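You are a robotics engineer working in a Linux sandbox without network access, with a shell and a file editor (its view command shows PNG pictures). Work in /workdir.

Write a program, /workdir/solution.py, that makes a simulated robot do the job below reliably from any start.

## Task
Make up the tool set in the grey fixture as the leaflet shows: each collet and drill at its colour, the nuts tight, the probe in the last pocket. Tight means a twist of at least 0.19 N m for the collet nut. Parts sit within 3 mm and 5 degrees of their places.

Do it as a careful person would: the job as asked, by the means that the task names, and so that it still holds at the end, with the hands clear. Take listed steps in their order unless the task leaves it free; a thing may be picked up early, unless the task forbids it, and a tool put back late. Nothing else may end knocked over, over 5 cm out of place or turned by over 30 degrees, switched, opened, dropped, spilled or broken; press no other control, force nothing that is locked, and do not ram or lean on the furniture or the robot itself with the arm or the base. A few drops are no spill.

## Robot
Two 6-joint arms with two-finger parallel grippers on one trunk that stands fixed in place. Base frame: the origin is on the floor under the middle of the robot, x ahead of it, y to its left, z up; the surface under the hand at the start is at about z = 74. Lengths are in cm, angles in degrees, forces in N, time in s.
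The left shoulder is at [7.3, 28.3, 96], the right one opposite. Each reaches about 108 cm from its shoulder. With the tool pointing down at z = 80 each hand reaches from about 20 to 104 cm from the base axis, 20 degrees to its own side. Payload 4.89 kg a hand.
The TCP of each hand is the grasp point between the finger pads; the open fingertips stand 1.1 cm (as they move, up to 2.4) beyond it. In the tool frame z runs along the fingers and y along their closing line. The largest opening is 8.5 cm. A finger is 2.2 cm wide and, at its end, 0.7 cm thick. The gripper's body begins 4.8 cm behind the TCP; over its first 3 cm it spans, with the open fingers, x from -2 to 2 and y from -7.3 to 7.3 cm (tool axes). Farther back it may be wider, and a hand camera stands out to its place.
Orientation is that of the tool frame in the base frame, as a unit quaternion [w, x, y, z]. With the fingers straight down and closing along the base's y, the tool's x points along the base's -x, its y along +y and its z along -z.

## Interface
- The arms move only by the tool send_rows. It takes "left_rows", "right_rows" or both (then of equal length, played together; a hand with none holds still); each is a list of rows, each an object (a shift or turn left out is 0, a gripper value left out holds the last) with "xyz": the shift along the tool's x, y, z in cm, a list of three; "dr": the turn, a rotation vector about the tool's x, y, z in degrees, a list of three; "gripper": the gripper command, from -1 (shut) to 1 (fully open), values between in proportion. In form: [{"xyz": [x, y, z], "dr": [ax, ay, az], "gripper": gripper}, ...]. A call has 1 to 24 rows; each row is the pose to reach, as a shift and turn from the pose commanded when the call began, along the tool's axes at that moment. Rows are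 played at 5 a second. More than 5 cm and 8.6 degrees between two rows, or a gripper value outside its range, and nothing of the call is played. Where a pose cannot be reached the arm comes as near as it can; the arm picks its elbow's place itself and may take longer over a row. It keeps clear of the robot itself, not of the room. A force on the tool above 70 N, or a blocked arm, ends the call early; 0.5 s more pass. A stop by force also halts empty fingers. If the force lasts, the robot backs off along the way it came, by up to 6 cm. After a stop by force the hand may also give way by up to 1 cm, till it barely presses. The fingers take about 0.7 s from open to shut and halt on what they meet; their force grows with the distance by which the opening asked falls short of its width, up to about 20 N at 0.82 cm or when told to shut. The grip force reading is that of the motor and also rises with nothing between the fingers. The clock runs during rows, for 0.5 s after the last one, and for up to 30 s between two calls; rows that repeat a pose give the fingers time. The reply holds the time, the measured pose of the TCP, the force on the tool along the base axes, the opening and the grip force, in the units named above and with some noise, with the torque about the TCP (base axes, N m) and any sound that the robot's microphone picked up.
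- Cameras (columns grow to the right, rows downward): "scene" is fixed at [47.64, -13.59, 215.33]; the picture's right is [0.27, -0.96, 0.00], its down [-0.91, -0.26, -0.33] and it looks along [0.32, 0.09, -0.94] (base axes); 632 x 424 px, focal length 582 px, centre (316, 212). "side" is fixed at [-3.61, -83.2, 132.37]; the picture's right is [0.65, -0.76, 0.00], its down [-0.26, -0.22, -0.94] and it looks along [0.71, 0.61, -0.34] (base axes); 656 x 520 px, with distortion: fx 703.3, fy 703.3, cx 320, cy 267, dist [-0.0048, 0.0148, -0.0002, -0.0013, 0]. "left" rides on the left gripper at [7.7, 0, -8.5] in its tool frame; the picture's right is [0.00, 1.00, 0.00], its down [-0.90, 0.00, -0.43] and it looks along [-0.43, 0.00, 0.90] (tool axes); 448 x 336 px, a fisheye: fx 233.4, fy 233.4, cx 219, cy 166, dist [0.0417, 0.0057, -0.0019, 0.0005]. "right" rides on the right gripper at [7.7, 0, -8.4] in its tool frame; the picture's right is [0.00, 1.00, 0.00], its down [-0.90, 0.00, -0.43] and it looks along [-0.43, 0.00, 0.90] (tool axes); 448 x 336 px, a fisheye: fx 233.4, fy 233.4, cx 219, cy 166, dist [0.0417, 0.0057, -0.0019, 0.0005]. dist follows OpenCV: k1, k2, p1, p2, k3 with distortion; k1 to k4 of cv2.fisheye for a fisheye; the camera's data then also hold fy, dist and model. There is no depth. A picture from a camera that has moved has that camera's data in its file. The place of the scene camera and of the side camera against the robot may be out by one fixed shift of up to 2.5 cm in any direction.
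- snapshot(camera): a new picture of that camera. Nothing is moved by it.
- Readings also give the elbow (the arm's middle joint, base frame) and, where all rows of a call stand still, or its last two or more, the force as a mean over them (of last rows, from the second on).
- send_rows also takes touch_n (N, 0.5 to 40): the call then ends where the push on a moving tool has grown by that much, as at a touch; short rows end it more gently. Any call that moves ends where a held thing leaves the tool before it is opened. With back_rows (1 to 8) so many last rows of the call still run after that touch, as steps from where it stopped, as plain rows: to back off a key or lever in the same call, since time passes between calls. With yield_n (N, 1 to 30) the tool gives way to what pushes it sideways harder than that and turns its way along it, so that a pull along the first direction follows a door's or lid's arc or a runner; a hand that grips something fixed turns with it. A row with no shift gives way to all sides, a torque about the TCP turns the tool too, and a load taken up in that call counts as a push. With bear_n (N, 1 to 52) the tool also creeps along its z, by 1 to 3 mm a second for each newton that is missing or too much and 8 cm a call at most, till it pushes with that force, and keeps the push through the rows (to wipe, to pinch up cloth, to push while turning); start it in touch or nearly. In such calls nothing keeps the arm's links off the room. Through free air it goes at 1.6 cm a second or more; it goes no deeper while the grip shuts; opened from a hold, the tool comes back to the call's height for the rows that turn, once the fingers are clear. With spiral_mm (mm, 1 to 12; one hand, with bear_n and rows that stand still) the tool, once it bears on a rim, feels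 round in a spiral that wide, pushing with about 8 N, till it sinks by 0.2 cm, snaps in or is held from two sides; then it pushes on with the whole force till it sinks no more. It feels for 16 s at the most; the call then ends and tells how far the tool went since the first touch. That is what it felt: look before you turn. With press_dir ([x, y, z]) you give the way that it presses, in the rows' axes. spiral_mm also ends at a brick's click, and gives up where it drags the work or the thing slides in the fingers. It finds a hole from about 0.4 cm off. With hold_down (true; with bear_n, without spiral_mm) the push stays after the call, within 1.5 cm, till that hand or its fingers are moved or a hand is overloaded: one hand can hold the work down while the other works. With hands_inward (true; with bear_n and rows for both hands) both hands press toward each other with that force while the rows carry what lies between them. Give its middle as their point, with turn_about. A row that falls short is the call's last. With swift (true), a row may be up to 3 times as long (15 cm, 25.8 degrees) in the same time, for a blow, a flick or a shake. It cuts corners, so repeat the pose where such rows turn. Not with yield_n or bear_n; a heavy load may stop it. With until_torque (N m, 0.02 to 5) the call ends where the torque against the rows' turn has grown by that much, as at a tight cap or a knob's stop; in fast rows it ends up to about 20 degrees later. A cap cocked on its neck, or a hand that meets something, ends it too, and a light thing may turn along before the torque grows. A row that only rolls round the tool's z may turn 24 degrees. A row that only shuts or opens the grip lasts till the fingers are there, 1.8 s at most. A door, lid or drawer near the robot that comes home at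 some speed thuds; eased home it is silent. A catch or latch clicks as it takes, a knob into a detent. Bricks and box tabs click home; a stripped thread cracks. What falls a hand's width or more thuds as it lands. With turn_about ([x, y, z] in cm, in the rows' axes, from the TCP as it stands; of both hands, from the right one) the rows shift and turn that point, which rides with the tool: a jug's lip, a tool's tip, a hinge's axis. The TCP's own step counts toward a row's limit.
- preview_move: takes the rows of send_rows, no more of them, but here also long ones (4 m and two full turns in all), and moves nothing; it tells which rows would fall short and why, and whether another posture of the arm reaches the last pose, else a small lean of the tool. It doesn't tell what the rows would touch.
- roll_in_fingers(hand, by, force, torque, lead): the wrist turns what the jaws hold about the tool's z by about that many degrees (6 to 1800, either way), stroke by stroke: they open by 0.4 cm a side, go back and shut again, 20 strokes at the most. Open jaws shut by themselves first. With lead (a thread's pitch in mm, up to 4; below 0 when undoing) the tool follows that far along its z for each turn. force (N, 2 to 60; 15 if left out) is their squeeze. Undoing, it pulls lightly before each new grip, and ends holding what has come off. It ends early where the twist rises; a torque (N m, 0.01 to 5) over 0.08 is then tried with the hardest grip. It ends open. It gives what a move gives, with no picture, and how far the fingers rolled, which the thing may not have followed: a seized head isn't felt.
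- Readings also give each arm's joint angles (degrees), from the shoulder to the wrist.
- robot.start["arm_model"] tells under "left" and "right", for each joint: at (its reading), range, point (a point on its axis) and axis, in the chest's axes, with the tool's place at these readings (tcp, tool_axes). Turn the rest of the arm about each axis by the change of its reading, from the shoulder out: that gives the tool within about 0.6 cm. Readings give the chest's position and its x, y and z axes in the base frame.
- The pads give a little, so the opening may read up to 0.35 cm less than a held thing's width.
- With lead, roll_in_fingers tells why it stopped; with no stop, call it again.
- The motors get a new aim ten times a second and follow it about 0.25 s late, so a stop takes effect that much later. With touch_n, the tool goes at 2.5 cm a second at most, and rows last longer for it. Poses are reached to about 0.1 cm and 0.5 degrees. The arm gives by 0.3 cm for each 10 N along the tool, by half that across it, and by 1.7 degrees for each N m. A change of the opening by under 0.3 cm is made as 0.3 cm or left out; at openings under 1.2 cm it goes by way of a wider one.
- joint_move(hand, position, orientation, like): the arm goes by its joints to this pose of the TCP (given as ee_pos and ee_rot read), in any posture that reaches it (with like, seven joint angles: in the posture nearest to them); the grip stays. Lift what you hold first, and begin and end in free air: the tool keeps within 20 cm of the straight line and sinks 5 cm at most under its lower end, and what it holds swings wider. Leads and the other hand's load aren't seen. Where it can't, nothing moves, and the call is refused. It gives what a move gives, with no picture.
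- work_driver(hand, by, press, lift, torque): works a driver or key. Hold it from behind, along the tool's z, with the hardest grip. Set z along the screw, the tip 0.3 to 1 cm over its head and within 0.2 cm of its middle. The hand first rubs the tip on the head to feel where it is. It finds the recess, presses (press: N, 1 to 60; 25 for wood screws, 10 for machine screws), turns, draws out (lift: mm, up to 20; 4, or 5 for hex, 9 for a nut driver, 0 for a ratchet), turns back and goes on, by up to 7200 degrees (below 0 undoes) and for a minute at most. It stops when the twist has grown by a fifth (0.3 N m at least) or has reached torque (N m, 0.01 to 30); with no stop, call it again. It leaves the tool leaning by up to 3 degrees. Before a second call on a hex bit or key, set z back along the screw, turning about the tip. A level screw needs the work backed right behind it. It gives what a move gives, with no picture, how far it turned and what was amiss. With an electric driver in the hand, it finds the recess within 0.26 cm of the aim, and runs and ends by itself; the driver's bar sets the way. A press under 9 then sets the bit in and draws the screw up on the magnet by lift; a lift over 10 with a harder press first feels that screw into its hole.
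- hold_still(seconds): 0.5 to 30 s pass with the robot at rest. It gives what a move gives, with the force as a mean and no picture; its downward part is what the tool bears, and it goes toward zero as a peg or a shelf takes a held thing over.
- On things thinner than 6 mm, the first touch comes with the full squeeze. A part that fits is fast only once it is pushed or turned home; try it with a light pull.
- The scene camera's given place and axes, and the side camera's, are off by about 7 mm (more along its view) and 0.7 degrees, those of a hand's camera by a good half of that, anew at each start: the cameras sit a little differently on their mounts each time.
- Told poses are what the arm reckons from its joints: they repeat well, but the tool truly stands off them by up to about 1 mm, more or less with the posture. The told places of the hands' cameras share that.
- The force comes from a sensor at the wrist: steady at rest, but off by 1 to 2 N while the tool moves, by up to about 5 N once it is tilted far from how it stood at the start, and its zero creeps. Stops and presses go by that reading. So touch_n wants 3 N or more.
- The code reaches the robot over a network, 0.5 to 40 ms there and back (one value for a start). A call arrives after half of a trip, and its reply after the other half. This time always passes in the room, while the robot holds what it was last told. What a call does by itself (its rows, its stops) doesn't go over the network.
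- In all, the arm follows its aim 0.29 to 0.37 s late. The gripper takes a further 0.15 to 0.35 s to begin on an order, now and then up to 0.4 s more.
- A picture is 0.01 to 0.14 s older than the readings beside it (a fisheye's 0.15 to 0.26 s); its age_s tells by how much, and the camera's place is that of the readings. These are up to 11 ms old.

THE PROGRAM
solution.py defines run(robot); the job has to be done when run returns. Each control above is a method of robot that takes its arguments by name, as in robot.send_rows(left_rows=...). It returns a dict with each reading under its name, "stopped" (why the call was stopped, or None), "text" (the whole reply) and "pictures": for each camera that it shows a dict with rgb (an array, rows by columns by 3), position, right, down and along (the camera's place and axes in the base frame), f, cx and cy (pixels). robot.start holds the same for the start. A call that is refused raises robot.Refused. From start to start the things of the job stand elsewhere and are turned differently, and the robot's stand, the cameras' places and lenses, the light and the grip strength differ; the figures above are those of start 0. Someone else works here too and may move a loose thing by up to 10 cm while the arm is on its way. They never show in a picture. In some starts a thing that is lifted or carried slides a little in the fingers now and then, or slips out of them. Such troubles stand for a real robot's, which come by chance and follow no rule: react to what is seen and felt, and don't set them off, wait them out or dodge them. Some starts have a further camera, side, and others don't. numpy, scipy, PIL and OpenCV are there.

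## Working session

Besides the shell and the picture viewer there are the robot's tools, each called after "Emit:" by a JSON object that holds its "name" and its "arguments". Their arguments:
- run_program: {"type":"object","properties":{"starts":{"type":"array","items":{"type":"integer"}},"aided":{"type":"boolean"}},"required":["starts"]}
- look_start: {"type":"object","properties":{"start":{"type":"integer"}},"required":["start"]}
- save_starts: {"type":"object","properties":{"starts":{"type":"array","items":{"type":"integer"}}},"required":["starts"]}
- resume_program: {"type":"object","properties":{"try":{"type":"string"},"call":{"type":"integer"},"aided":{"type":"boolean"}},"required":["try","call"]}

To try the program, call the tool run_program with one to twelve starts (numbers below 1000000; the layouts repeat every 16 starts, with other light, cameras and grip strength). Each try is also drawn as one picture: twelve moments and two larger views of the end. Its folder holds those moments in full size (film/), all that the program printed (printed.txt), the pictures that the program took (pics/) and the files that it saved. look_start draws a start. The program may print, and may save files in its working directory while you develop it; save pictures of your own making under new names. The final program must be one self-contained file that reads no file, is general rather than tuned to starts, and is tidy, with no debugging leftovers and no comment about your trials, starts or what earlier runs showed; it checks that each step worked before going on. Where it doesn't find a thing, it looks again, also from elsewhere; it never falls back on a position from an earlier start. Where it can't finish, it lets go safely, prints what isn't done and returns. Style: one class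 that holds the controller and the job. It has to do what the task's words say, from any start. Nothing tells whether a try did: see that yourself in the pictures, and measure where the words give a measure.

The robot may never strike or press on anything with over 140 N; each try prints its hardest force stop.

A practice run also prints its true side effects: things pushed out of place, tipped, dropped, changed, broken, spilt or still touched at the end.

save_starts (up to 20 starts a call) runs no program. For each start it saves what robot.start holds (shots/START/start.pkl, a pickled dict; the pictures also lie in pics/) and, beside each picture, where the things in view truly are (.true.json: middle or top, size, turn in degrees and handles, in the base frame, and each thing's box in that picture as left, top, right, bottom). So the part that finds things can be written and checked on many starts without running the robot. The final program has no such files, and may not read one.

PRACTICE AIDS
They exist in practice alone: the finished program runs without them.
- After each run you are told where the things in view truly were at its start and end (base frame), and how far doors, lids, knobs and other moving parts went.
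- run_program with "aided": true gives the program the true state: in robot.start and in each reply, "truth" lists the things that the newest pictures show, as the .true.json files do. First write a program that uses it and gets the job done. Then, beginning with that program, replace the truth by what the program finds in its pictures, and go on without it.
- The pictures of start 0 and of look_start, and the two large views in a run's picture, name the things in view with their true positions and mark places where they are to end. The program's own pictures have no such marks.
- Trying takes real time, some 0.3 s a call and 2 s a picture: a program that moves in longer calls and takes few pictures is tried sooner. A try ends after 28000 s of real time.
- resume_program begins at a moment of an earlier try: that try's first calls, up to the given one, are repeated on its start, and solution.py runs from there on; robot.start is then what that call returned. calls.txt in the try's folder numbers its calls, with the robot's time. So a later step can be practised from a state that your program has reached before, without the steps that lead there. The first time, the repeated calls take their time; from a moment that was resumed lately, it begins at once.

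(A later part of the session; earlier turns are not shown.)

```bash
cd /workdir/dev; cat src/a_head.py src/c_kinds.py src/e_motion.py
```

```text
"""Make up the tool set as the leaflet shows: holders, collets, drills, nuts and, last, the probe.

The hand cameras are calibrated on the fixture and find every thing by fitting its outline to their
pictures. Grasps and paths are searched against the things found, and each step is checked by sight
or by feel. Lengths are in cm, angles in degrees, forces in N and torques in N m.
"""
import itertools
from contextlib import suppress
from functools import lru_cache
from types import SimpleNamespace as Record

import cv2
import numpy as np
from scipy.ndimage import shift
from scipy.spatial.transform import Rotation

X, Y, UP = np.eye(3)
SIDE = {"left": 1, "right": -1}
TABLE = 74.0
OPEN = 8.5
LENS = np.array([7.68, 0.0, -8.43])
LENS_AXES = np.array([[0, 1, 0], [-0.9025, 0, -0.4308], [-0.4308, 0, 0.9025]]).T
STAND_OFF = 6.0  # from where the hand goes straight in to a grip
FAR = 3.0  # clearances beyond this are all alike


# ----------------------------------------------------------------------------------- shapes

PLAIN, STEEL, DARK, GREY, LIGHT, WOOD, GOLD, RED, BLUE, GREEN, YELLOW, BARE = range(-1, 11)
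COLOURS = {"red": RED, "blue": BLUE, "green": GREEN, "yellow": YELLOW}
CELL, RIM = 0.05, 9.5  # the raster that holds the distance to a turned part, and its margin


def creases(rows):
    """Edge points, each with its tangent and the normal, inward way and material of its two faces."""
    fields = ("point", "tangent", "normal", "inward", "material")
    return Record(**{name: np.array(column) for name, column in zip(fields, zip(*rows))})


def turned(name, profile, **facts):
    """A solid of revolution about z from rows of (height, radius, material from there on)."""
    corners = np.array([row[:2] for row in profile], float)
    materials = np.array([row[2] for row in profile[:-1]])
    ways = unit(np.diff(corners, axis=0))
    rows, walls, skin = [], [], []
    for i, (height, radius) in enumerate(corners[1:-1]):
        for out in heading(np.linspace(0, 360, int(8 + 14 * radius), endpoint=False)):
            before, after = (a * UP + r * out for a, r in ways[i:i + 2])
            rows.append((height * UP + radius * out, np.cross(UP, out),
                         [a * out - r * UP for a, r in ways[i:i + 2]], [-before, after], materials[i:i + 2]))
    for start, end, way, material in zip(corners, corners[1:], ways, materials):
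        if end[0] - start[0] > 0.25:
            shares = np.linspace(0, 1, int((end[0] - start[0]) / 0.3) + 3)[1:-1, None]
            walls += [(*point, *way, material) for point in start + shares * (end - start)]
        for height, radius in np.linspace(start, end, int(norm(end - start)) + 2)[:-1]:
            skin += [(*(height * UP + radius * out), 0) for out in heading(np.arange(0, 360, 45.0))]
    length, radius = corners.max(0)
    solid = np.zeros((int((radius + RIM) / CELL), int((length + 2 * RIM) / CELL)), np.uint8)
    cv2.fillPoly(solid, [np.round((corners + [RIM, 0]) / CELL).astype(np.int32)], 1)
    outside, inside = (cv2.distanceTransform(mask, cv2.DIST_L2, cv2.DIST_MASK_PRECISE) for mask in (1 - solid, solid))
    return Record(name=name, boxes=None, length=length, radius=radius, middle=length / 2 * UP, creases=creases(rows),
                  walls=np.array(walls), spheres=np.unique(np.round(skin, 2), axis=0),
                  distance=(outside - inside) * CELL, **facts)


def cuboid(name, size, top=PLAIN, sides=PLAIN, extras=(), marks=(), count=1, holds=(), holes=()):
    """A block that stands on its origin; extras are further (middle, half size) boxes.

    The families of parts that it holds stand with their feet at its holes.
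    """
    half, rows = np.array(size) / 2, list(marks)
    for (i, j), a, b in itertools.product(((2, 0), (2, 1), (0, 1)), (1, -1), (1, -1)):
        one, other, along = a * np.eye(3)[i], b * np.eye(3)[j], np.eye(3)[3 - i - j]
        for share in np.linspace(-0.85, 0.85, int(2 * half @ along / 0.6) + 2):
            rows.append(((one + other + share * along + UP) * half, along, [one, other], [-other, -one],
                         [top if one[2] > 0 else sides, sides]))
    return Record(name=name, boxes=np.array([(half * UP, half), *extras], float), paint=top, count=count,
                  length=size[2], radius=norm(half[:2]), middle=size[2] * UP, creases=creases(rows),
                  family="block", holds=holds, holes=holes)


def collet(colour, bore):
    paint = COLOURS[colour]
    return turned(f"{colour} collet",
                  [(0, bore, STEEL), (0, 0.85, STEEL), (2.55, 1.2, paint), (2.75, 1.22, paint), (3.5, 0.87, paint),
                   (3.5, bore, PLAIN), (0, bore, PLAIN)], family="collet", count=1, paint=paint, balance=1.9)


def drill(colour, radius, length):
    paint = COLOURS[colour]
    return turned(f"{colour} drill",
                  [(0, 0, PLAIN), (0, radius, PLAIN), (4.9, radius, paint), (5.73, radius, GOLD),
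                   (length - 0.6 * radius, radius, GOLD), (length, 0, GOLD)],
                  family="drill", count=1, paint=paint, balance=length / 2)


SHANK = [(0, 0, STEEL), (0, 0.4, STEEL), (0.2, 0.55, STEEL), (0.65, 0.55, STEEL), (0.9, 0.35, STEEL),
         (1.85, 0.35, STEEL), (1.85, 0.87, STEEL), (6.87, 1.59, DARK), (6.87, 2.25, DARK), (8.87, 2.25, DARK)]
HOLDER = turned("holder", [*SHANK, (8.87, 1.58, STEEL), (12.4, 1.58, LIGHT), (12.4, 1.27, PLAIN), (9.6, 0.85, PLAIN),
                           (9.6, 0, PLAIN)], family="holder", count=4, paint=DARK, balance=7.4)
PROBE = turned("probe", [*SHANK, (8.87, 2.0, DARK), (11.5, 2.0, RED), (12.5, 2.0, DARK), (13.4, 2.0, DARK),
                         (14.6, 0.92, DARK), (14.6, 0.15, PLAIN), (18.6, 0.15, PLAIN), (18.6, 0, PLAIN)],
               family="probe", count=1, paint=DARK, balance=8.3)
NUT = turned("nut", [(0.4, 1.6, PLAIN), (0, 1.6, GREY), (0, 2.05, DARK), (1.85, 2.05, DARK), (2.25, 1.75, GREY),
                     (2.25, 1.05, PLAIN), (1.9, 1.1, PLAIN), (1.5, 1.6, PLAIN), (0.4, 1.6, PLAIN)],
             family="nut", count=4, paint=DARK, balance=1.2)
DRILL_SIZES = {"red": (0.3, 8.8), "blue": (0.4, 9.3), "green": (0.5, 9.8), "yellow": (0.6, 10.3)}
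COLLETS = {colour: collet(colour, size[0]) for colour, size in DRILL_SIZES.items()}
DRILLS = {colour: drill(colour, *size) for colour, size in DRILL_SIZES.items()}
PARTS = [PROBE, HOLDER, NUT, *COLLETS.values(), *DRILLS.values()]

POCKETS = np.outer([16, 8, 0, -8, -16], Y) + 7.5 * UP
FIXTURE = cuboid(
    "fixture", (8, 40, 7.5), LIGHT, PLAIN,
    extras=[((0, 0, 0.55), (4, 22.5, 0.55)), *((pocket + 0.4 * UP, (0.8, 2.7, 0.4)) for pocket in POCKETS)],
    marks=[(pocket + 1.67 * out, np.cross(UP, out), [UP, -out], [out, -UP], [LIGHT, PLAIN])
           for pocket in POCKETS for out in heading(np.r_[-48:49:8.0, 132:229:8.0])],
    holds=("holder", "probe"), holes=POCKETS - 6.3 * UP)
RACK = cuboid("rack", (20.8, 6.9, 7.5), BLUE, BLUE, count=2, holds=("holder", "probe"),
              holes=[(x, 0, 0.6) for x in (-7.4, 0, 7.4)])
TRAY = cuboid("tray", (4, 20, 1.4), DARK, DARK, holds=("collet",), holes=[(0, y, 0.45) for y in (-7.5, -2.5, 2.5, 7.5)])
BLOCK = cuboid("drill block", (5, 20, 3.4), WOOD, holds=("drill",), holes=[(0, y, 0.6) for y in (-7.5, -2.5, 2.5, 7.5)])
LEAFLET_FOOT = cuboid("leaflet", (6, 42, 0.1), LIGHT, PLAIN)
LEAFLET = cuboid("leaflet", (0.3, 42, 29.7), LIGHT, LIGHT, extras=[((7, 0, 13), (7.6, 21.6, 17.5))])


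def unseen(pos, size, rot=np.eye(3)):
    """A space that the arms keep out of because nothing is known of it."""
    return Record(kind=cuboid("unseen space", size), pos=pos, rot=rot)


def distance_to(thing, points):
    """The signed distance from the points to the thing."""
    local, kind = (points - thing.pos) @ thing.rot, thing.kind
    if kind.boxes is None:
        rows, columns = kind.distance.shape
        row = np.minimum(norm(local[..., :2]) / CELL + 0.5, rows - 1).astype(int)
        return kind.distance[row, np.clip((local[..., 2] + RIM) / CELL + 0.5, 0, columns - 1).astype(int)]
    nearest = np.inf
    for middle, half in kind.boxes:
        beyond = np.abs(local - middle) - half
        nearest = np.minimum(nearest, norm(np.maximum(beyond, 0)) + np.minimum(beyond.max(-1), 0))
    return nearest


def middle_of(thing):
    return thing.pos + thing.rot @ thing.kind.middle


def contour(thing, eye):
    """The points of the thing's outline as seen from the eye: place, tangent, inward way and material."""
    edges, local = thing.kind.creases, (eye - thing.pos) @ thing.rot
    shown = np.where(dot(edges.normal, (local - edges.point)[:, None]) > 0, edges.material, PLAIN - 1)
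    keep = np.flatnonzero((shown.max(1) > PLAIN) & (shown[:, 0] != shown[:, 1]))
    face = shown[keep].argmax(1)
    parts = [(edges.point[keep], edges.tangent[keep], edges.inward[keep, face], shown[keep, face])]
    if thing.kind.boxes is None:
        height, radius, rise, spread, material = thing.kind.walls.T
        grazing = (radius + spread / rise * (local[2] - height)) / (norm(local[:2]) + 1e-6)
        keep = (np.abs(grazing) < 1) & (material > PLAIN)
        shown = np.where(material == STEEL, 0.8 * radius, radius)  # the rim of bare steel mirrors the table
        for side in (1, -1):
            out = heading(np.degrees(np.arctan2(local[1], local[0]) + side * np.arccos(grazing[keep])))
            parts.append((shown[keep, None] * out + height[keep, None] * UP,
                          spread[keep, None] * out + rise[keep, None] * UP, -out, material[keep].astype(int)))
    point, tangent, inward, material = (np.concatenate(column) for column in zip(*parts))
    point, keep = point @ thing.rot.T + thing.pos, slice(None)
    if thing.kind.boxes is None:
        sight = point + np.geomspace(0.3, 9, 14)[:, None, None] * unit(eye - point)
        keep = distance_to(thing, sight).min(0) > np.where(material == STEEL, -0.4, -0.11)
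        keep &= (material != LIGHT) | (thing.rot[2, 2] > 0.7)  # steel shines white only where it faces up
    return point[keep], tangent[keep] @ thing.rot.T, inward[keep] @ thing.rot.T, material[keep]


def bounds(thing):
    """The lowest and the highest corner of an upright box around the thing."""
    if thing.kind.boxes is None:
        ends = np.array([thing.pos, thing.pos + thing.kind.length * thing.rot[:, 2]])
        return ends.min(0) - thing.kind.radius, ends.max(0) + thing.kind.radius
    middles = thing.kind.boxes[:, 0] @ thing.rot.T + thing.pos
    halves = thing.kind.boxes[:, 1] @ np.abs(thing.rot.T)
    return (middles - halves).min(0), (middles + halves).max(0)



# -------------------------------------------------------------------------------------- job

# Heights of a part's foot above the table: at its place, where it is let go, and from where it is lowered.
HEIGHTS = {"holder": (0.8, 1.6, 9.5), "probe": (0.8, 1.6, 9.5), "collet": (10.75, 11.85, 14.7),
           "drill": (9.6, 9.6, 15.3), "nut": (12.2, 12.5, 21.0)}
SEATED = 0.28  # how far above its place a part may be felt
EASY = 0.6  # the score from which a grip has room to spare
ATTEMPTS = 8
THREAD = 0.15  # pitch
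TIGHT = 0.3  # the twist to be felt at a nut, which leaves a margin over the 0.19 asked

# Where to try for a hole, along and across the plane of the finger pads, the likeliest first.
TAPS = sorted(itertools.product(0.16 * np.arange(-3, 4), (0, 0.14, -0.14)), key=lambda tap: np.hypot(tap[0], 2 * tap[1]))

# Views of the left half of the table, as (eye, target, heading of the picture's top) from the fixture.
SURVEY = [((-24, 8, 30), (-6, 6, 2), 180), ((-20, 26, 33), (-14, 26, 0), 180), ((-20, 46, 34), (-12, 46, 0), 180),
          ((-6, 28, 32), (0, 14, 4), 120), ((2, 42, 34), (6, 42, 0), 60), ((1, 24, 34), (4, 22, 0), 30),
          ((3, 8, 34), (4, 6, 4), 30), ((-14, 6, 33), (-14, 6, 0), 30)]


class Trouble(Exception):
    """A step did not go as it should."""


def need(condition, complaint):
    if not condition:
        raise Trouble(complaint)


def hand_for(pos):
    return "left" if pos[1] > 0 else "right"


def above_place(part):
    return part.pos[2] - TABLE - HEIGHTS[part.kind.family][0]


class ToolSetJob:
    """The controller and the job."""

    def __init__(self, robot):
        self.robot = robot
        self.reading = robot.start
        self.aim = {hand: self.pose(hand) for hand in SIDE}
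        self.opening = dict.fromkeys(SIDE, OPEN)
        self.mount = {hand: np.zeros(6) for hand in SIDE}
        self.load = dict.fromkeys(SIDE)
        self.things = []
        self.views = []
        self.fixture = None
        self.stations = []
        self.to_do = []
        self.step = None
        self.overview = None
        self.way_out = None
        self.at_work = None
        self.mishaps = []
        self.random = np.random.default_rng(0)

    # ------------------------------------------------------------------------------- moving

    def pose(self, hand):
        w, x, y, z = self.reading[f"{hand}_ee_rot"]
        return np.array(self.reading[f"{hand}_ee_pos"], float), Rotation.from_quat([x, y, z, w]).as_matrix()

    def play(self, hand, positions, rotations, opening=None, **options):
        """Send the poses as rows. Returns why the arm stopped early, or None."""
        extra = {} if opening is None else {"gripper": float(np.clip(2 * opening / OPEN - 1, -1, 1))}
        for first in range(0, len(positions), 24):
            pos, rot = positions[first:first + 24], rotations[first:first + 24]
            shifts, turns = (pos - self.aim[hand][0]) @ self.aim[hand][1], turn_between(self.aim[hand][1], rot)
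            rows = [{"xyz": xyz.tolist(), "dr": dr.tolist(), **extra} for xyz, dr in zip(shifts, turns)]
            self.reading = self.robot.send_rows(**{f"{hand}_rows": rows}, **options)
            if self.reading["stopped"]:
                self.aim[hand] = self.pose(hand)
                return self.reading["stopped"]
            self.aim[hand] = pos[-1], rot[-1]
        return None

    def glide(self, hand, pos, rot=None, step=1.5, **options):
        """Move in a straight line and come to rest. Returns why the arm stopped early, or None."""
        start, axes = self.aim[hand]
        spin = np.zeros(3) if rot is None else turn_between(axes, rot)
        count = int(max(norm(pos - start) / step, norm(spin) / 8)) + 1
        shares = np.r_[np.arange(1, count + 1) / count, 1, 1][:, None]
        return self.play(hand, start + shares * (pos - start), axes @ turn(shares * spin), **options)

    def set_grip(self, hand, opening):
        """Open or shut the fingers. Returns the opening that they reach."""
        self.play(hand, *(part[None] for part in self.aim[hand]), opening=opening)
        self.opening[hand] = self.reading[f"{hand}_grip_width"]
        return self.opening[hand]

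    def clearance(self, hand, pos, rot, opening, load=None, ignore=(), also=()):
        """For each tool pose, the room that the arm, the hand and what it holds have around them."""
        spheres = hand_spheres(round(float(opening), 1))
        if load is not None:
< truncated lines 283-286 >
....r_[spheres[:, 3], np.full(links.shape[1], 6.0)], ignore, also)

    def room(self, points, radii, ignore=(), also=()):
        """The least distance from each row of spheres to the table and the things on it."""
        radii = np.broadcast_to(radii, points.shape[:2])
        gaps = np.minimum(points[..., 2] - radii - TABLE + 0.1, FAR)
        lows, highs = (points - radii[..., None]).min(0, initial=1e3), (points + radii[..., None]).max(0, initial=-1e3)
        for thing in without(self.things, [*ignore, *also]) + list(also):
            low, high = bounds(thing)
            near = np.flatnonzero((np.maximum(low - highs, lows - high) < FAR).all(-1))
            if len(near):
                gaps[:, near] = np.minimum(gaps[:, near], distance_to(thing, points[:, near]) - radii[:, near])
        return gaps.min(-1)

    def exits(self, hand, pos, rot):
        """Clear, straight ways up from a pose, as joint angles."""
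        home, ways = unit((shoulder(hand) - pos) * [1, 1, 0]), [arm_joints(hand, pos[None], rot)[0]]
        for rise, back in itertools.product((5, 11, 19), (0, 0.7)):
            places = pos + np.linspace(0, rise, rise + 1)[:, None] * (UP + back * home)
            joints, fine = arm_joints(hand, places, rot)
            if fine[1:].all() and np.abs(np.diff(joints, axis=0)).max() < 20:
                room = self.clearance(hand, places, np.tile(rot, (rise + 1, 1, 1)), self.opening[hand], self.load[hand])
                if room.min() > min(room[0], 1.0) - 0.15:
                    ways.append(joints)
        return ways

    def route(self, hand, pos, rot):
        """Rows that take the hand to the pose without coming near anything, or None."""
        routes = [(one, other, []) for one in self.exits(hand, *self.aim[hand]) for other in self.exits(hand, pos, rot)]
        routes.sort(key=lambda way: norm(np.diff(np.r_[way[0], way[1][::-1]], axis=0) * [2, 2, 1.5, 0.6, 0.6, 0.3]).sum())
        for index in self.random.integers(len(routes), size=150):
            one, other, _ = routes[index]
            detour = (one[-1] + other[-1]) / 2 + self.random.normal([0, -15, 10, 0, 0, 0], [10, 12, 15, 30, 20, 50])
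            routes.append((one, other, [np.clip(detour, *JOINT_RANGE)]))
        for one, other, detour in routes:
            stops = [one[-1], *detour, other[-1]]
            legs = [np.linspace(a, b, int(np.abs((b - a) * [3, 3, 2, 1, 1, 0.6]).max() / 3) + 2) for a, b in zip(stops, stops[1:])]
            places, axes, _ = arm_shape(hand, np.concatenate(legs))
            steps = norm(np.diff(places, axis=0)) + 0.15 * norm(turn_between(axes[:-1], axes[1:]))
            gone = np.r_[0, np.cumsum(steps)]
            room = self.clearance(hand, places, axes, self.opening[hand], self.load[hand])
            wanted = np.minimum(np.minimum(room[0] + 0.15 * gone, room[-1] + 0.15 * (gone[-1] - gone)), 2.6) - 0.2
            floor = np.minimum(places[0, 2] + norm((places - places[0])[:, :2]),
                               places[-1, 2] + norm((places - places[-1])[:, :2]))
            if (room >= wanted).all() and (places[:, 2] > np.minimum(floor - 4, TABLE + 15)).all():
                rows = [self.paced(hand, leg) for leg in (one, *legs, other[::-1]) if len(leg) > 1]
                return arm_shape(hand, np.concatenate(rows))[:2]
        return None

    @staticmethod
    def paced(hand, joints):
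        """As few of the joint angles along a leg as the limits of a row allow."""
        places, axes, _ = arm_shape(hand, joints)
        cost = np.maximum.reduce([norm(np.diff(places, axis=0)) / 4.4, norm(turn_between(axes[:-1], axes[1:])) / 8,
                                  np.abs(np.diff(joints, axis=0)).max(1) / 10])
        cost = np.r_[0, np.cumsum(cost + 1e-9)]
        marks = np.linspace(0, cost[-1], int(cost[-1]) + 2)[1:]
        return np.stack([np.interp(marks, cost, column) for column in joints.T], 1)

    def travel(self, hand, pos, rot):
        """Go to the pose through free air and come to rest there."""
        for other in SIDE:
            if other != hand:
                self.park(other)
        return self.go(hand, pos, rot)

    def go(self, hand, pos, rot):
        rows = self.route(hand, pos, rot)
        if rows is None:
            return False
        stopped = self.play(hand, *(np.concatenate([column, column[[-1] * 3]]) for column in rows))
        self.aim[hand] = self.pose(hand)
        return not stopped and norm(self.aim[hand][0] - pos) < 1.0

    def park(self, hand):
        place = np.array([52.0, 68.0 * SIDE[hand], 110.0])
        if norm(self.aim[hand][0] - place) > 3:
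            self.go(hand, place, frame(-UP, heading(180.0 + 30 * SIDE[hand])))

    # ------------------------------------------------------------------------------ looking

    def blocks(self):
        return [thing for thing in self.things if thing.kind.boxes is not None and thing.kind.paint != PLAIN]

    def snap(self, hand):
        picture = self.robot.snapshot(camera=hand)["pictures"][hand]
        view = make_view(picture, hand, self.reading[f"{hand}_grip_width"])
        remount(view, self.mount[hand])
        shade(view, self.blocks())
        return view

    def look(self, hand, target, eye, top=None):
        """Take a picture of the target from as near to the eye as the hand gets; top is the way its top should face."""
        back, rise, roll = grid([0, 2, 4, 7, 10, 14, 19, 25], [0, 2.5, 5, 9, 14], np.arange(0, 360, 15.0))
        eyes = eye + back[:, None] * unit((shoulder(hand) - eye) * [1, 1, 0]) + rise[:, None] * UP
        axes = frame(target - eyes, X + 0.01 * Y) @ yaw(roll) @ turn([-10, 0, 0])
        rot = axes @ LENS_AXES.T
        pos = eyes - rot @ LENS
        joints, fine = arm_joints(hand, pos, rot)
        cost = back + 1.2 * rise + 0.02 * np.abs(joints - arm_joints(hand, *self.aim[hand])[0]).max(1)
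        if top is not None:
            cost += 6 * (1 - dot(unit(rot[:, :, 0] * [1, 1, 0]), top))
        choices = np.flatnonzero(fine)
        choices = choices[self.clearance(hand, pos[choices], rot[choices], self.opening[hand]) > 2.0]
        for choice in choices[np.argsort(cost[choices])][:3]:
            if self.travel(hand, pos[choice], rot[choice]):
                return self.snap(hand)
        return None

    def look_around(self, hand, target, bearings, elevation, distance=17.0):
        """Views of the target from the bearings, which count from the side of the hand's shoulder."""
        home = np.degrees(np.arctan2(*(shoulder(hand) - target)[1::-1]))
        ways = heading(home + np.array(bearings, float))
        slope = np.radians(elevation)
        views = [self.look(hand, target, target + distance * (np.cos(slope) * way + np.sin(slope) * UP), -way * np.sign(elevation - 50))
                 for way in ways]
        return [view for view in views if view is not None]

    def sweep(self, around, scatter):
        """Views of the whole table, taken from above all that may stand on it."""
        self.clear_hands()
        known, views = self.things, []
        self.things = [unseen(around + 5 * X, (80, 200, 20.5)), unseen(around + 30 * X, (40, 200, 26))]
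        try:
            for hand, side in SIDE.items():
                self.set_grip(hand, OPEN)
                for eye, target, top in SURVEY:
                    eye = np.add(eye, [*self.random.uniform(-scatter, scatter, 2), 0])
                    views.append(self.look(hand, around + np.multiply(target, [1, side, 1]), around + eye * [1, side, 1],
                                           heading(side * (top + self.random.normal(0, 8 * scatter)))))
        finally:
            self.things = known
        return [view for view in views if view is not None]

    def clear_hands(self):
        for hand in sorted(SIDE, key=lambda hand: -self.aim[hand][0][0]):
            self.park(hand)

    def find_fixture(self, scatter):
        """Find the fixture, calibrate the hand cameras on it and read which pocket is for which colour."""
        self.things = [unseen(np.array([120, 0, TABLE]), (130, 300, 20.5))]
        self.clear_hands()
        scene = make_view(self.robot.snapshot(camera="scene")["pictures"]["scene"], None, OPEN)
        rough = next(Overview([scene], [60, -70], [125, 70]).guesses(rest_poses(FIXTURE)[0]), None)
        need(rough, "the scene camera doesn't show the fixture")
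        views = self.sweep(rough.pos, scatter)
        guess = next(Overview(views, rough.pos - [15, 35, 0], rough.pos + [15, 35, 0]).guesses(rest_poses(FIXTURE)[0]), None)
        need(guess, "the hand cameras don't show the fixture")
        fits = [Record(**vars(guess)) for _ in SIDE]
        for hand, fixture in zip(SIDE, fits):
            own = [view for view in views if view.hand == hand]
            need(len(own) > 3, "too few views of the fixture")
            fit(fixture, own, freedom(fixture, 1, 2), (1.5, 1, 0.7, 0.5, 0.3, 0.2, 0.2, 0.2), self.mount[hand])
        fixture = Record(kind=FIXTURE, pos=(fits[0].pos + fits[1].pos) / 2, rot=frame(UP, fits[0].rot[:, 0] + fits[1].rot[:, 0]))
        need(belief(fixture, views) > 0.65, "the fixture doesn't look as it should")
        pockets = POCKETS @ fixture.rot.T + fixture.pos
        labels = pockets[:, None] + np.array([(x, y, 0) for x in (-3.4, 3.4) for y in (-1, 0, 1)]) @ fixture.rot.T
        shown = np.sum([[np.clip(likeness(view, paint, project(view, labels)), 0, 1).sum(1) for paint in COLOURS.values()]
                        for view in views], axis=0)
        order = max(itertools.permutations(range(5)), key=lambda order: shown[range(4), order[:4]].sum())
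        self.stations = [Record(name=name, pos=pockets[index] - 7.5 * UP, parts=[])
                         for name, index in zip([*COLOURS, "last"], order)]
        self.fixture, self.views = fixture, views

    def loose(self, *kinds):
        return without([thing for thing in self.things if any(thing.kind is kind for kind in kinds)],
                       [part for station in self.stations for part in station.parts])

    def missing(self, kinds):
        return [kind for kind in kinds if sum(thing.kind is kind for thing in self.things) < kind.count]

    def take_stock(self):
        """List anew what the views show on the table, and look at the drills from the side."""
        low, high = self.fixture.pos - [38, 70, 0], self.fixture.pos + [30, 70, 0]
        earlier, self.overview = self.loose(*PARTS, RACK, TRAY, BLOCK), Overview(self.views, low, high)
        self.things = [self.fixture, *(part for station in self.stations for part in station.parts)]
        self.things += search([RACK, TRAY, BLOCK], self.overview, self.things, earlier)
        self.things.append(find_leaflet(self.overview) or unseen(self.fixture.pos + 31 * X, (40, 60, 28)))
        for view in self.views:
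            shade(view, self.blocks())
        self.overview = Overview(self.views, low, high)
        self.things += search(self.missing(without(PARTS, DRILLS.values())), self.overview, self.things, earlier)
        known = list(self.things)
        for block in self.loose(BLOCK) if self.missing(DRILLS.values()) else ():
            self.things.append(unseen(block.pos, (2, 17, 11.2), block.rot))
            self.overview.near = self.look_around(hand_for(block.pos), block.pos + 5 * UP, (-35, 0, 35), 42, 21)
        self.things = known
        self.things += search(self.missing(DRILLS.values()), self.overview, known, earlier)
        self.overview.edges.clear()

    def rummage(self, site):
        """Look closely at a place where something went wrong. Parts may lean there or lie on other things."""
        self.things.append(unseen(site, (14, 14, 14)))
        views = [self.look(hand_for(site), site + 3 * UP, site + 28 * UP + 11 * way) for way in heading(np.arange(0, 360, 60.0))]
        views = [view for view in views if view is not None]
        self.things.pop()
        doubted = [part for part in self.loose(*PARTS) if norm(middle_of(part) - site) < 14 and belief(part, views) < 0.5
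                   and self.lift_for(part) < 3]
        self.things = without(self.things, doubted)
        overview = Overview(views, site - 15, site + 15)
        overview.table = 1
        self.things += search(self.missing(PARTS), overview, self.things, doubted, any_poses)

    def survey(self):
        """Find every thing. While some are missing, add views from other places."""
        for scatter in (0, 7, 9):
            if self.fixture is None:
                self.find_fixture(scatter + 3 * self.random.random() * bool(self.things))
            else:
                self.views = self.views * (scatter > 0) + self.sweep(self.fixture.pos, scatter)
            self.take_stock()
            for count, (pos, _) in enumerate(self.mishaps[:-4:-1]):
                if count + scatter == 0 or self.missing(PARTS):
                    self.rummage(np.r_[pos[:2], TABLE])
            for part in self.loose(*PARTS):
                self.set_down(part)
            if not self.missing([*PARTS, RACK, TRAY, BLOCK]):
                return

    def set_down(self, thing):
        """Correct a part's height and lean by what it must be resting on."""
        kind = thing.kind
        if abs(thing.rot[2, 2]) > 0.96 and kind.length < 11:
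            thing.pos, thing.rot = middle_of(thing), frame(np.sign(thing.rot[2, 2]) * UP, X)
            thing.pos = thing.pos - thing.rot @ kind.middle
        floors = [TABLE]
        for block in self.blocks():
            if distance_to(block, middle_of(thing) * [1, 1, 0] + (TABLE + 0.5) * UP) < 0:
                floors = [TABLE + block.kind.length, *(TABLE + hole[2] for hole in block.kind.holes)]
        drops = (kind.spheres[:, :3] @ thing.rot[2] + thing.pos[2]).min() - np.array(floors)
        if np.abs(drops).min() < 0.5:
            thing.pos = thing.pos - drops[np.abs(drops).argmin()] * UP

    def refind(self, thing, views):
        """Fit a resting part closely to fresh views. Returns whether they show it about where it was."""
        if not views:
            return False
        modes = [[*0.3 * X, 0, 0, 0], [*0.3 * Y, 0, 0, 0]]
        if abs(thing.rot[2, 2]) < 0.999 and len(views) > 1:
            fit(thing, views, freedom(thing, 0.5, 5), (0.7, 0.6, 0.5, 0.3, 0.2))
            self.set_down(thing)
        if abs(thing.rot[2, 2]) < 0.7:
            modes.append([0, 0, 0, *4 * UP])
        fit(thing, views, modes, (0.5, 0.3, 0.2, 0.12, 0.12))
        return belief(thing, views) > 0.25

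    def refind_blocks(self, part, views):
        """Follow the loose blocks next to a part, which may have been nudged."""
        for block in self.loose(RACK, TRAY, BLOCK):
            if views and distance_to(block, middle_of(part)) < part.kind.length / 2 + 4:
                moved = Record(**vars(block))
                fit(moved, views, freedom(block, 0.7, 4), (1.5, 1, 0.7, 0.5, 0.3, 0.2))
                if belief(moved, views) > belief(block, views) + 0.15:
                    block.pos, block.rot = moved.pos, moved.rot
```

```bash
cd /workdir/dev; cat src/f_plan.py src/d3_grips.py; sed -n 95,112p src/e_motion.py
```

```text
    # ----------------------------------------------------------------------------- planning

    def access(self, hand, thing, pos, rot, width, rise, gaps=(1.1, 0.5), least=0.2):
        """Rate tool poses on the thing: the open hand has to get there and the shut hand to rise from there.

        Returns for each pose a score, which is -inf if it won't do, the opening and the way out.
        """
        score, opening, way = np.full(len(pos), -np.inf), np.zeros(len(pos)), np.zeros((len(pos), 3))
        joints, fine = arm_joints(hand, pos, rot)
        raised, also = arm_joints(hand, pos + rise * UP, rot)
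        ease = 0.02 * np.minimum(np.minimum(joints[:, 2], raised[:, 2]) - 35, 0)
        for place, axes in self.mishaps:
            ease -= 0.6 * (norm(pos - place) < 3) * np.clip(np.einsum("nij,ij->n", rot, axes) - 2.7, 0, 1) / 0.3
        able = np.flatnonzero(fine & also & (rot[:, 2, 2] < -0.1) & (np.abs(joints - raised).max(1) < 60))
        spheres = hand_spheres(round(width + 0.3, 1))
        able = able[self.room(spheres[::9, :3] @ np.swapaxes(rot[able], -1, -2) + pos[able, None], spheres[::9, 3], [thing]) > least - 0.2]
        points = spheres[:, :3] @ np.swapaxes(rot[able], -1, -2) + pos[able, None]
        able = able[(distance_to(thing, points) - spheres[:, 3]).min(-1) > -0.08]
        shut = np.full(len(pos), FAR)
        for height in (0, rise / 3, rise) if rise > 0.5 else (0,):
            shut[able] = np.minimum(shut[able], self.clearance(hand, pos[able] + height * UP, rot[able], width, ignore=[thing]))
            able = able[shut[able] > least]
        upward = unit(UP - rot[:, 2, 1, None] * rot[:, :, 1])
        for gap, out in itertools.product(gaps, (-rot[:, :, 2], upward)):
            wide, room = min(width + 2 * gap, OPEN), np.full(len(pos), -FAR)
            left = able[arm_joints(hand, pos[able] + STAND_OFF * out[able], rot[able])[1]]
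            room[left] = FAR
            for back in (0, 1.2, 2.5, 4, STAND_OFF):
                room[left] = np.minimum(room[left], self.clearance(hand, pos[left] + back * out[left], rot[left], wide, also=[thing]))
                left = left[room[left] > (least if back < STAND_OFF else 0.2)]
            rating = ease + np.minimum(shut, 0.5) + np.minimum(room, 0.8) + 0.1 * gap - 0.02 * (out is upward)
            rating += 8 * np.minimum(room - 0.2, 0)
            left = left[rating[left] > score[left]]
            score[left], opening[left], way[left] = rating[left], wide, out[left]
        return score, opening, way

    def holds(self, hand, thing, grip, rise, among=None, least=0.2):
        """For each way of the grip, the best tool pose on the thing with its score, opening and way out."""
        count, rolls = len(grip.pos), np.arange(0, 360, 7.5 if least > 0 else 5)
        index, roll = grid(np.arange(count), rolls)
        pos, rot = tool_poses(thing, grip.pos[index], grip.rot[index], roll)
        if among is not None:
            pos[~among[index]] = 0
        score, opening, way = self.access(hand, thing, pos, rot, grip.span, rise, least=least)
        if abs(thing.rot[2, 2]) < 0.7:
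            score -= 0.8 * np.abs(rot[:, 2, 1])
        else:
            score += 0.15 * dot(unit(rot[:, :, 2] * [1, 1, 0]), unit(thing.pos - shoulder(hand)))
        best = score.reshape(count, -1).argmax(1) + len(rolls) * np.arange(count)
        return Record(score=score[best], pos=pos[best], rot=rot[best], opening=opening[best], way=way[best])

    def lift_for(self, thing):
        """How far a part has to rise to come free."""
        tops = [block.pos[2] + block.kind.length for block in self.blocks() if distance_to(block, thing.pos + 0.2 * UP) < 0]
        return max([2.0, *(top - thing.pos[2] + 1.0 for top in tops)])

    def transfer(self, thing, goal, rise, hands=SIDE):
        """The best way to take the part and to put it at the goal in the same grip, or None."""
        plans = []
        for hand, grip in itertools.product(hands, firm_grips(thing.kind.family, thing.kind.radius)):
            take = self.holds(hand, thing, grip, self.lift_for(thing))
            give = self.holds(hand, goal, grip, rise, np.isfinite(take.score))
            score = take.score + give.score + grip.merit - 0.01 * norm(thing.pos - goal.pos)
            best = score.argmax()
            if np.isfinite(score[best]):
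                plans.append(one_of(take, best, hand=hand, thing=thing, grip=grip, score=score[best]))
        return max(plans, key=lambda plan: plan.score, default=None)

    def best_grip(self, thing):
        """How well the part can be lifted at best, and by which hand."""
        options = []
        for hand, grip in itertools.product(SIDE, firm_grips(thing.kind.family, thing.kind.radius)):
            score = self.holds(hand, thing, grip, self.lift_for(thing)).score
            options.append(((score - 0.004 * np.abs(np.abs(grip.pitch) - 90)).max(), hand))
        return max(options)

    def inland(self, points):
        """How far the points are from the edge of the table as it was seen."""
        overview = self.overview
        cells = np.clip((points - overview.corner)[..., :2] / PITCH, 0, np.array(overview.shape) - 1).astype(int)
        table = np.pad(overview.table[1:-1, 1:-1], 1).astype(np.uint8)
        return PITCH * cv2.distanceTransform(table, cv2.DIST_L2, 3)[cells[..., 0], cells[..., 1]]

    def free_spots(self, thing, goal):
        """Poses lying on the bare table with room around them, the handiest for the goal first."""
        kind = thing.kind
        x, y, angle = grid(np.arange(-30, 12, 3.0), np.arange(-66, 67, 3.0), np.arange(0, 360, 20.0))
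        middles = self.fixture.pos + np.c_[x, y, np.full(len(x), kind.radius)]
        axes = heading(angle)
        line = middles[:, None] + np.linspace(-0.5, 0.5, 5)[:, None] * kind.length * axes[:, None]
        room = np.min([np.minimum(distance_to(other, line), distance_to(other, line + 2 * FAR * UP)).min(1)
                       for other in without(self.things, [thing])], axis=0)
        home = np.where(middles[:, 1:2] > goal.pos[1], shoulder("left"), shoulder("right")) - middles
        cost = (0.02 * norm(middles - middle_of(thing)) + 0.02 * norm(middles - goal.pos) + 0.03 * np.abs(norm(home) - 80)
                - dot(axes, unit(home)) - 0.35 * np.minimum(room - kind.radius, 5))
        fine = np.flatnonzero((self.inland(line).min(1) > 6) & (room > kind.radius + 2))
        cost = cost[fine] + 0.1 * self.random.random(len(fine))
        for _ in range(min(30, len(fine))):
            best = fine[cost.argmin()]
            alike = np.exp(-(norm(middles[fine] - middles[best]) / 20) ** 2) * (1 + axes[fine] @ axes[best])
            cost += 0.2 * alike + 9 * (fine == best)
            rot = frame(axes[best], UP)
            yield Record(kind=kind, rot=rot, pos=middles[best] - rot @ kind.middle)

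    def clear_slides(self, thing, start, slides, ignore):
        """Those of the slides that take a part from the start pose to more room and not against anything."""
        skin = thing.kind.spheres[:, :3]
        least = self.room(skin @ thing.rot.T + thing.pos + np.outer([0, HOVER], UP)[:, None], 0, [thing]).min() - 0.15
        for share in SHARES:
            pos, rot = slid(thing, slides, share, start.pos, start.rot)
            room = self.room(skin @ np.swapaxes(rot, -1, -2) + pos[:, None], 0, ignore)
            slides = one_of(slides, room > np.minimum(least + 0.05 * share * norm(slides.shift), 0.15))
        return slides

    def slides_for(self, thing):
        """The clear slides of a lying part over the table, as shifts and turns, rated by how handy they leave it."""
        kind, axis = thing.kind, unit(thing.rot[:, 2] * [1, 1, 0])
        steps = np.array([0, 1, 2, 4, 6, 9, 12, -1, -2, -4, -6, -9, -12])
        along, across, angle = grid(np.arange(-18, 19, 2.0), steps, 6.0 * steps)
        slides = Record(shift=np.outer(along, axis) + np.outer(across, np.cross(UP, axis)), angle=angle)
        slides = self.clear_slides(thing, thing, one_of(slides, norm(slides.shift) + 0.1 * np.abs(angle) > 1.5), [thing])
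        ends = [slid(thing, slides, 1, thing.pos + end * kind.length * thing.rot[:, 2], thing.rot)[0] for end in (0.2, 0.7)]
        slides = one_of(slides, np.minimum(*map(self.inland, ends)) > 4)
        grip, handy = firm_grips(kind.family, kind.radius)[0], np.full(len(slides.angle), -2 * FAR)
        lying = Record(pos=thing.pos, rot=frame(thing.rot[:, 2], UP))
        for hand, pitch, roll in itertools.product(SIDE, (-135, -105, -75, -45, 45, 75, 105, 135), (-15, 15)):
            index = np.argmax(grip.pitch == pitch)
            pos, rot = slid(thing, slides, 1, *tool_poses(lying, grip.pos[index], grip.rot[index], roll + 180.0 * (pitch < 0)))
            joints, fine = arm_joints(hand, pos, rot)
            room = self.clearance(hand, pos[fine], rot[fine], grip.width + 3, ignore=[thing])
            handy[fine] = np.maximum(handy[fine], np.minimum(room, 0.8) + 0.03 * np.minimum(joints[fine, 2] - 40, 0))
        pos, rot = slid(thing, slides, 1, thing.pos, thing.rot)
        axis = pos[:, None] + np.linspace(0, kind.length, 7)[:, None] * rot[:, None, :, 2]
        room = np.min([distance_to(other, axis) for other in without(self.things, [thing])], axis=0)
        slides.rating = 2 * handy + 0.5 * np.minimum(room, 5).mean(1) - 0.04 * norm(slides.shift) - 0.008 * np.abs(slides.angle)
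        return one_of(slides, np.argsort(-slides.rating)[:300])

    def drag_for(self, thing, hands=SIDE):
        """The best weak grip on a lying part together with the slide to give it, or None."""
        slides, plans = self.slides_for(thing), []
        for hand, grip in itertools.product(hands, weak_grips(thing.kind.family, thing.kind.radius)):
            take = self.holds(hand, thing, grip, HOVER, least=-0.15)
            take.score += grip.merit
            plans += [one_of(take, index, hand=hand, thing=thing, grip=grip, slide=None)
                      for index in np.argsort(-take.score)[:8:3] if np.isfinite(take.score[index])]
        for plan in sorted(plans, key=lambda plan: -plan.score)[:40]:
            left, least = slides, min(0.2, self.clearance(plan.hand, plan.pos[None], plan.rot[None], plan.opening)[0] - 0.05)
            for share, back in [(1, STAND_OFF), (1, 3), (1, 0), *((share, 0) for share in SHARES[1:-1])]:
                pos, rot = slid(thing, left, share, plan.pos + back * plan.way, plan.rot)
                room = self.clearance(plan.hand, pos, rot, plan.opening if share == 1 else plan.grip.width, ignore=[thing])
                left = one_of(left, arm_joints(plan.hand, pos, rot)[1] & (room > least))
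            straightened = placed(gripped(thing, plan.pos, plan.rot), plan.pos, plan.rot)
            left = self.clear_slides(thing, straightened, left, [thing, *self.blocks()])
            if len(left.rating):
                plan.slide, plan.score = one_of(left, 0), plan.score + left.rating[0]
        return max((plan for plan in plans if plan.slide), key=lambda plan: plan.score, default=None)

    def stroke_for(self, thing, grip):
        """The longest clockwise turn that a hand can give an upright part: the hand, its poses and its way out."""
        rolls, strokes = np.arange(360, 0, -7.5), []
        index, roll = grid(np.flatnonzero(np.abs(grip.pitch) < 56), rolls)
        pos, rot = tool_poses(thing, grip.pos[index], grip.rot[index], roll)
        stack = [other for other in self.things if norm((other.pos - thing.pos)[:2]) < 1 and other.kind.boxes is None]
        for hand in SIDE:
            score, _, way = self.access(hand, thing, pos, rot, grip.width, 0.5, gaps=(0.6,))
            able = np.flatnonzero(score > 0.6)
            score[able[self.clearance(hand, pos[able], rot[able], grip.width + 1.2, ignore=stack) < 0.7]] = -np.inf
            for first in np.flatnonzero(score > 0.6):
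                line = first - first % len(rolls) + (first + np.arange(21)) % len(rolls)
                line = line[:np.argmin(np.r_[score[line] > 0.6, False])]
                rating = 0.1 * len(line) + score[line].mean() + grip.merit[index[first]]
                strokes.append((rating, Record(hand=hand, width=grip.width, pos=pos[line], rot=rot[line], way=way[line])))
        need(strokes, f"no room to turn the {thing.kind.name}")
        return max(strokes, key=lambda stroke: stroke[0])[1]


# ------------------------------------------------------------------------------------ grips

PITCHES = np.r_[20:60:5.0, 60:151:15.0]
HOVER = 0.2  # how far a part is lifted to be dragged
SHARES = np.r_[0, 0.03, np.linspace(0.07, 1, 14)]  # where along a slide it is checked


def grips(width, sites, depths, liked, merit=0.0, skew=0.0, corner=0.0, pitches=PITCHES):
    """Ways to hold a part where it is that wide, as its poses in the tool frame.

    The pads take it at one of the sites along its axis, at one of the depths beyond the TCP and that far
    toward the corner of theirs that reaches furthest round it. The pitch is the angle between the fingers
    and the axis; below 0 the camera is on the side of the part's foot. A part that lies askew between the
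    pads spans more, and the pads turn it straight.
    """
    site, depth, pitch = grid(sites, depths, np.r_[-pitches, pitches])
    covered = (finger_tip(width) - depth) * np.abs(np.sin(np.radians(pitch))) + 1.1 * np.abs(np.cos(np.radians(pitch)))
    site, depth, pitch = (column[covered > 0.14] for column in (site, depth, pitch))
    rot = turn(np.outer(180 - pitch, Y)) @ turn(skew * X)
    pad = np.outer(depth, UP) + np.outer(corner * np.sign(pitch * (90 - np.abs(pitch))), X)
    merit = (merit - 0.01 * np.abs(np.abs(pitch) - abs(liked)) - 0.3 * (liked < 0) * (pitch > 0)
             - 0.1 * np.abs(site - sites[0]) - 0.3 * np.abs(depth - depths[0]) - 0.02 * abs(skew))
    span = (width + 2.2 * np.sin(np.radians(abs(skew)))) / np.cos(np.radians(skew))
    return Record(width=width, span=span, rot=rot, pos=pad - site[:, None] * rot[:, :, 2], pitch=pitch, merit=merit)


@lru_cache(maxsize=None)
def firm_grips(family, radius):
    """The grips in which a part can be carried."""
    return {"holder": [grips(4.6, [8.2, 7.6], [1.3, 0.7, 1.7], 45)],
            "probe": [grips(4.6, [8.2, 7.6], [1.3, 0.7, 1.7], 45), grips(4.0, [10.0], [1.2, 1.7], 45, -0.3)],
            "collet": [grips(2.44, [2.8, 1.6], [1.7, 2.0], 30)],
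            "drill": [grips(2 * radius, [7.0], [1.2, 1.9, 2.58 - radius, 2.86 - radius], -40)],
            "nut": [grips(4.15, [1.5, 0.8], [1.5, 1.8], -35)]}[family]


@lru_cache(maxsize=None)
def weak_grips(family, radius):
    """The grips that will do to drag a lying part out of a tight spot."""
    shank = [(4.6, [7.9, 8.3]), (2.95, [5.4]), (2.35, [3.4]), (2.0, [2.4]), (1.1, [-0.2])]
    zones = {"holder": [*shank, (3.16, [10.2, 11.5, 12.6])], "probe": [*shank, (4.0, [10.2, 11.5, 12.8])],
             "collet": [(2.44, [2.8]), (2.05, [0.2])], "drill": [(2 * radius, [0.5, 4.0, 8.0])], "nut": [(4.15, [1.1])]}
    pads = [(radius - 0.14, 0)] if family == "drill" else [(0.7, 0), (0.25, 0.85)]
    return [grips(width, sites, [finger_tip(width) - cover], 90, -0.05 * abs(sites[0] - 8) - 0.3 * corner, skew, corner,
                  np.arange(42.0, 139, 6))
            for width, sites in zones[family] for cover, corner in pads for skew in (0, -12, 12, -24, 24, -32, 32)]


def turning_grip(kind):
    """The grip for a part that stands at its station."""
    width, site, depth = {"holder": (3.16, 10.6, 1.3), "probe": (4.0, 11.2, 1.3), "collet": (2.44, 3.6, 1.8),
                          "drill": (2 * kind.radius, 7.5, 1.5), "nut": (4.15, 1.3, 1.6)}[kind.family]
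    return grips(width, [site], [depth], 35)


def feeling_grip(kind):
    """The way to hold the lower edges of the fingertips 1 cm over the top of an upright part."""
    width, top = {"holder": (2.5, 12.4), "probe": (1.3, 14.6), "collet": (1.3, 3.5), "drill": (0.0, kind.length),
                  "nut": (2.5, 2.25)}[kind.family]
    return grips(width, [top + 1], [finger_tip(width)], 35, corner=-1.1)


def tool_poses(thing, held_pos, held_rot, roll):
    """Where the tool is when it holds the thing so, rolled by that much about the thing's axis."""
    rot = thing.rot @ yaw(roll) @ np.swapaxes(held_rot, -1, -2)
    return thing.pos - apply(rot, held_pos), rot


def gripped(thing, pos, rot):
    """The thing's pose in the frame of a tool that shuts on it there. It gives way to the pads on the level."""
    site = (pos + 1.6 * rot[:, 2] - thing.pos) @ thing.rot[:, 2]
    level = (rot[:, 1] * [1, 1, 0]) @ rot
    point, axis = (thing.pos + site * thing.rot[:, 2] - pos) @ rot, thing.rot[:, 2] @ rot
    point, axis = point - point[1] / level[1] * level, unit(axis - axis[1] / level[1] * level)
    return Record(kind=thing.kind, pos=point - site * axis, rot=frame(axis, np.cross(Y, axis)))


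def placed(load, pos, rot):
    """Where a load is when the tool is at that pose."""
    return Record(kind=load.kind, pos=pos + rot @ load.pos, rot=rot @ load.rot)


def slid(thing, slides, share, pos, rot):
    """Where a pose that rides with the thing is after a share of the slides."""
    spin, middle = yaw(share * slides.angle), middle_of(thing)
    return middle + apply(spin, pos - middle) + np.expand_dims(share, -1) * slides.shift + HOVER * UP, spin @ rot


def one_of(options, index, **facts):
    """The chosen rows out of a record of columns."""
    return Record(**{**{name: column[index] for name, column in vars(options).items()}, **facts})

    def clearance(self, hand, pos, rot, opening, load=None, ignore=(), also=()):
        """For each tool pose, the room that the arm, the hand and what it holds have around them."""
        spheres = hand_spheres(round(float(opening), 1))
        if load is not None:
            spheres = np.r_[spheres, np.c_[load.kind.spheres[:, :3] @ load.rot.T + load.pos, load.kind.spheres[:, 3]]]
        links = arm_shape(hand, arm_joints(hand, pos, rot)[0])[2]
        points = np.concatenate([spheres[:, :3] @ np.swapaxes(rot, -1, -2) + pos[:, None], links], 1)
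        return self.room(points, np.r_[spheres[:, 3], np.full(links.shape[1], 6.0)], ignore, also)

    def room(self, points, radii, ignore=(), also=()):
        """The least distance from each row of spheres to the table and the things on it."""
        radii = np.broadcast_to(radii, points.shape[:2])
        gaps = np.minimum(points[..., 2] - radii - TABLE + 0.1, FAR)
        lows, highs = (points - radii[..., None]).min(0, initial=1e3), (points + radii[..., None]).max(0, initial=-1e3)
        for thing in without(self.things, [*ignore, *also]) + list(also):
            low, high = bounds(thing)
            near = np.flatnonzero((np.maximum(low - highs, lows - high) < FAR).all(-1))
```

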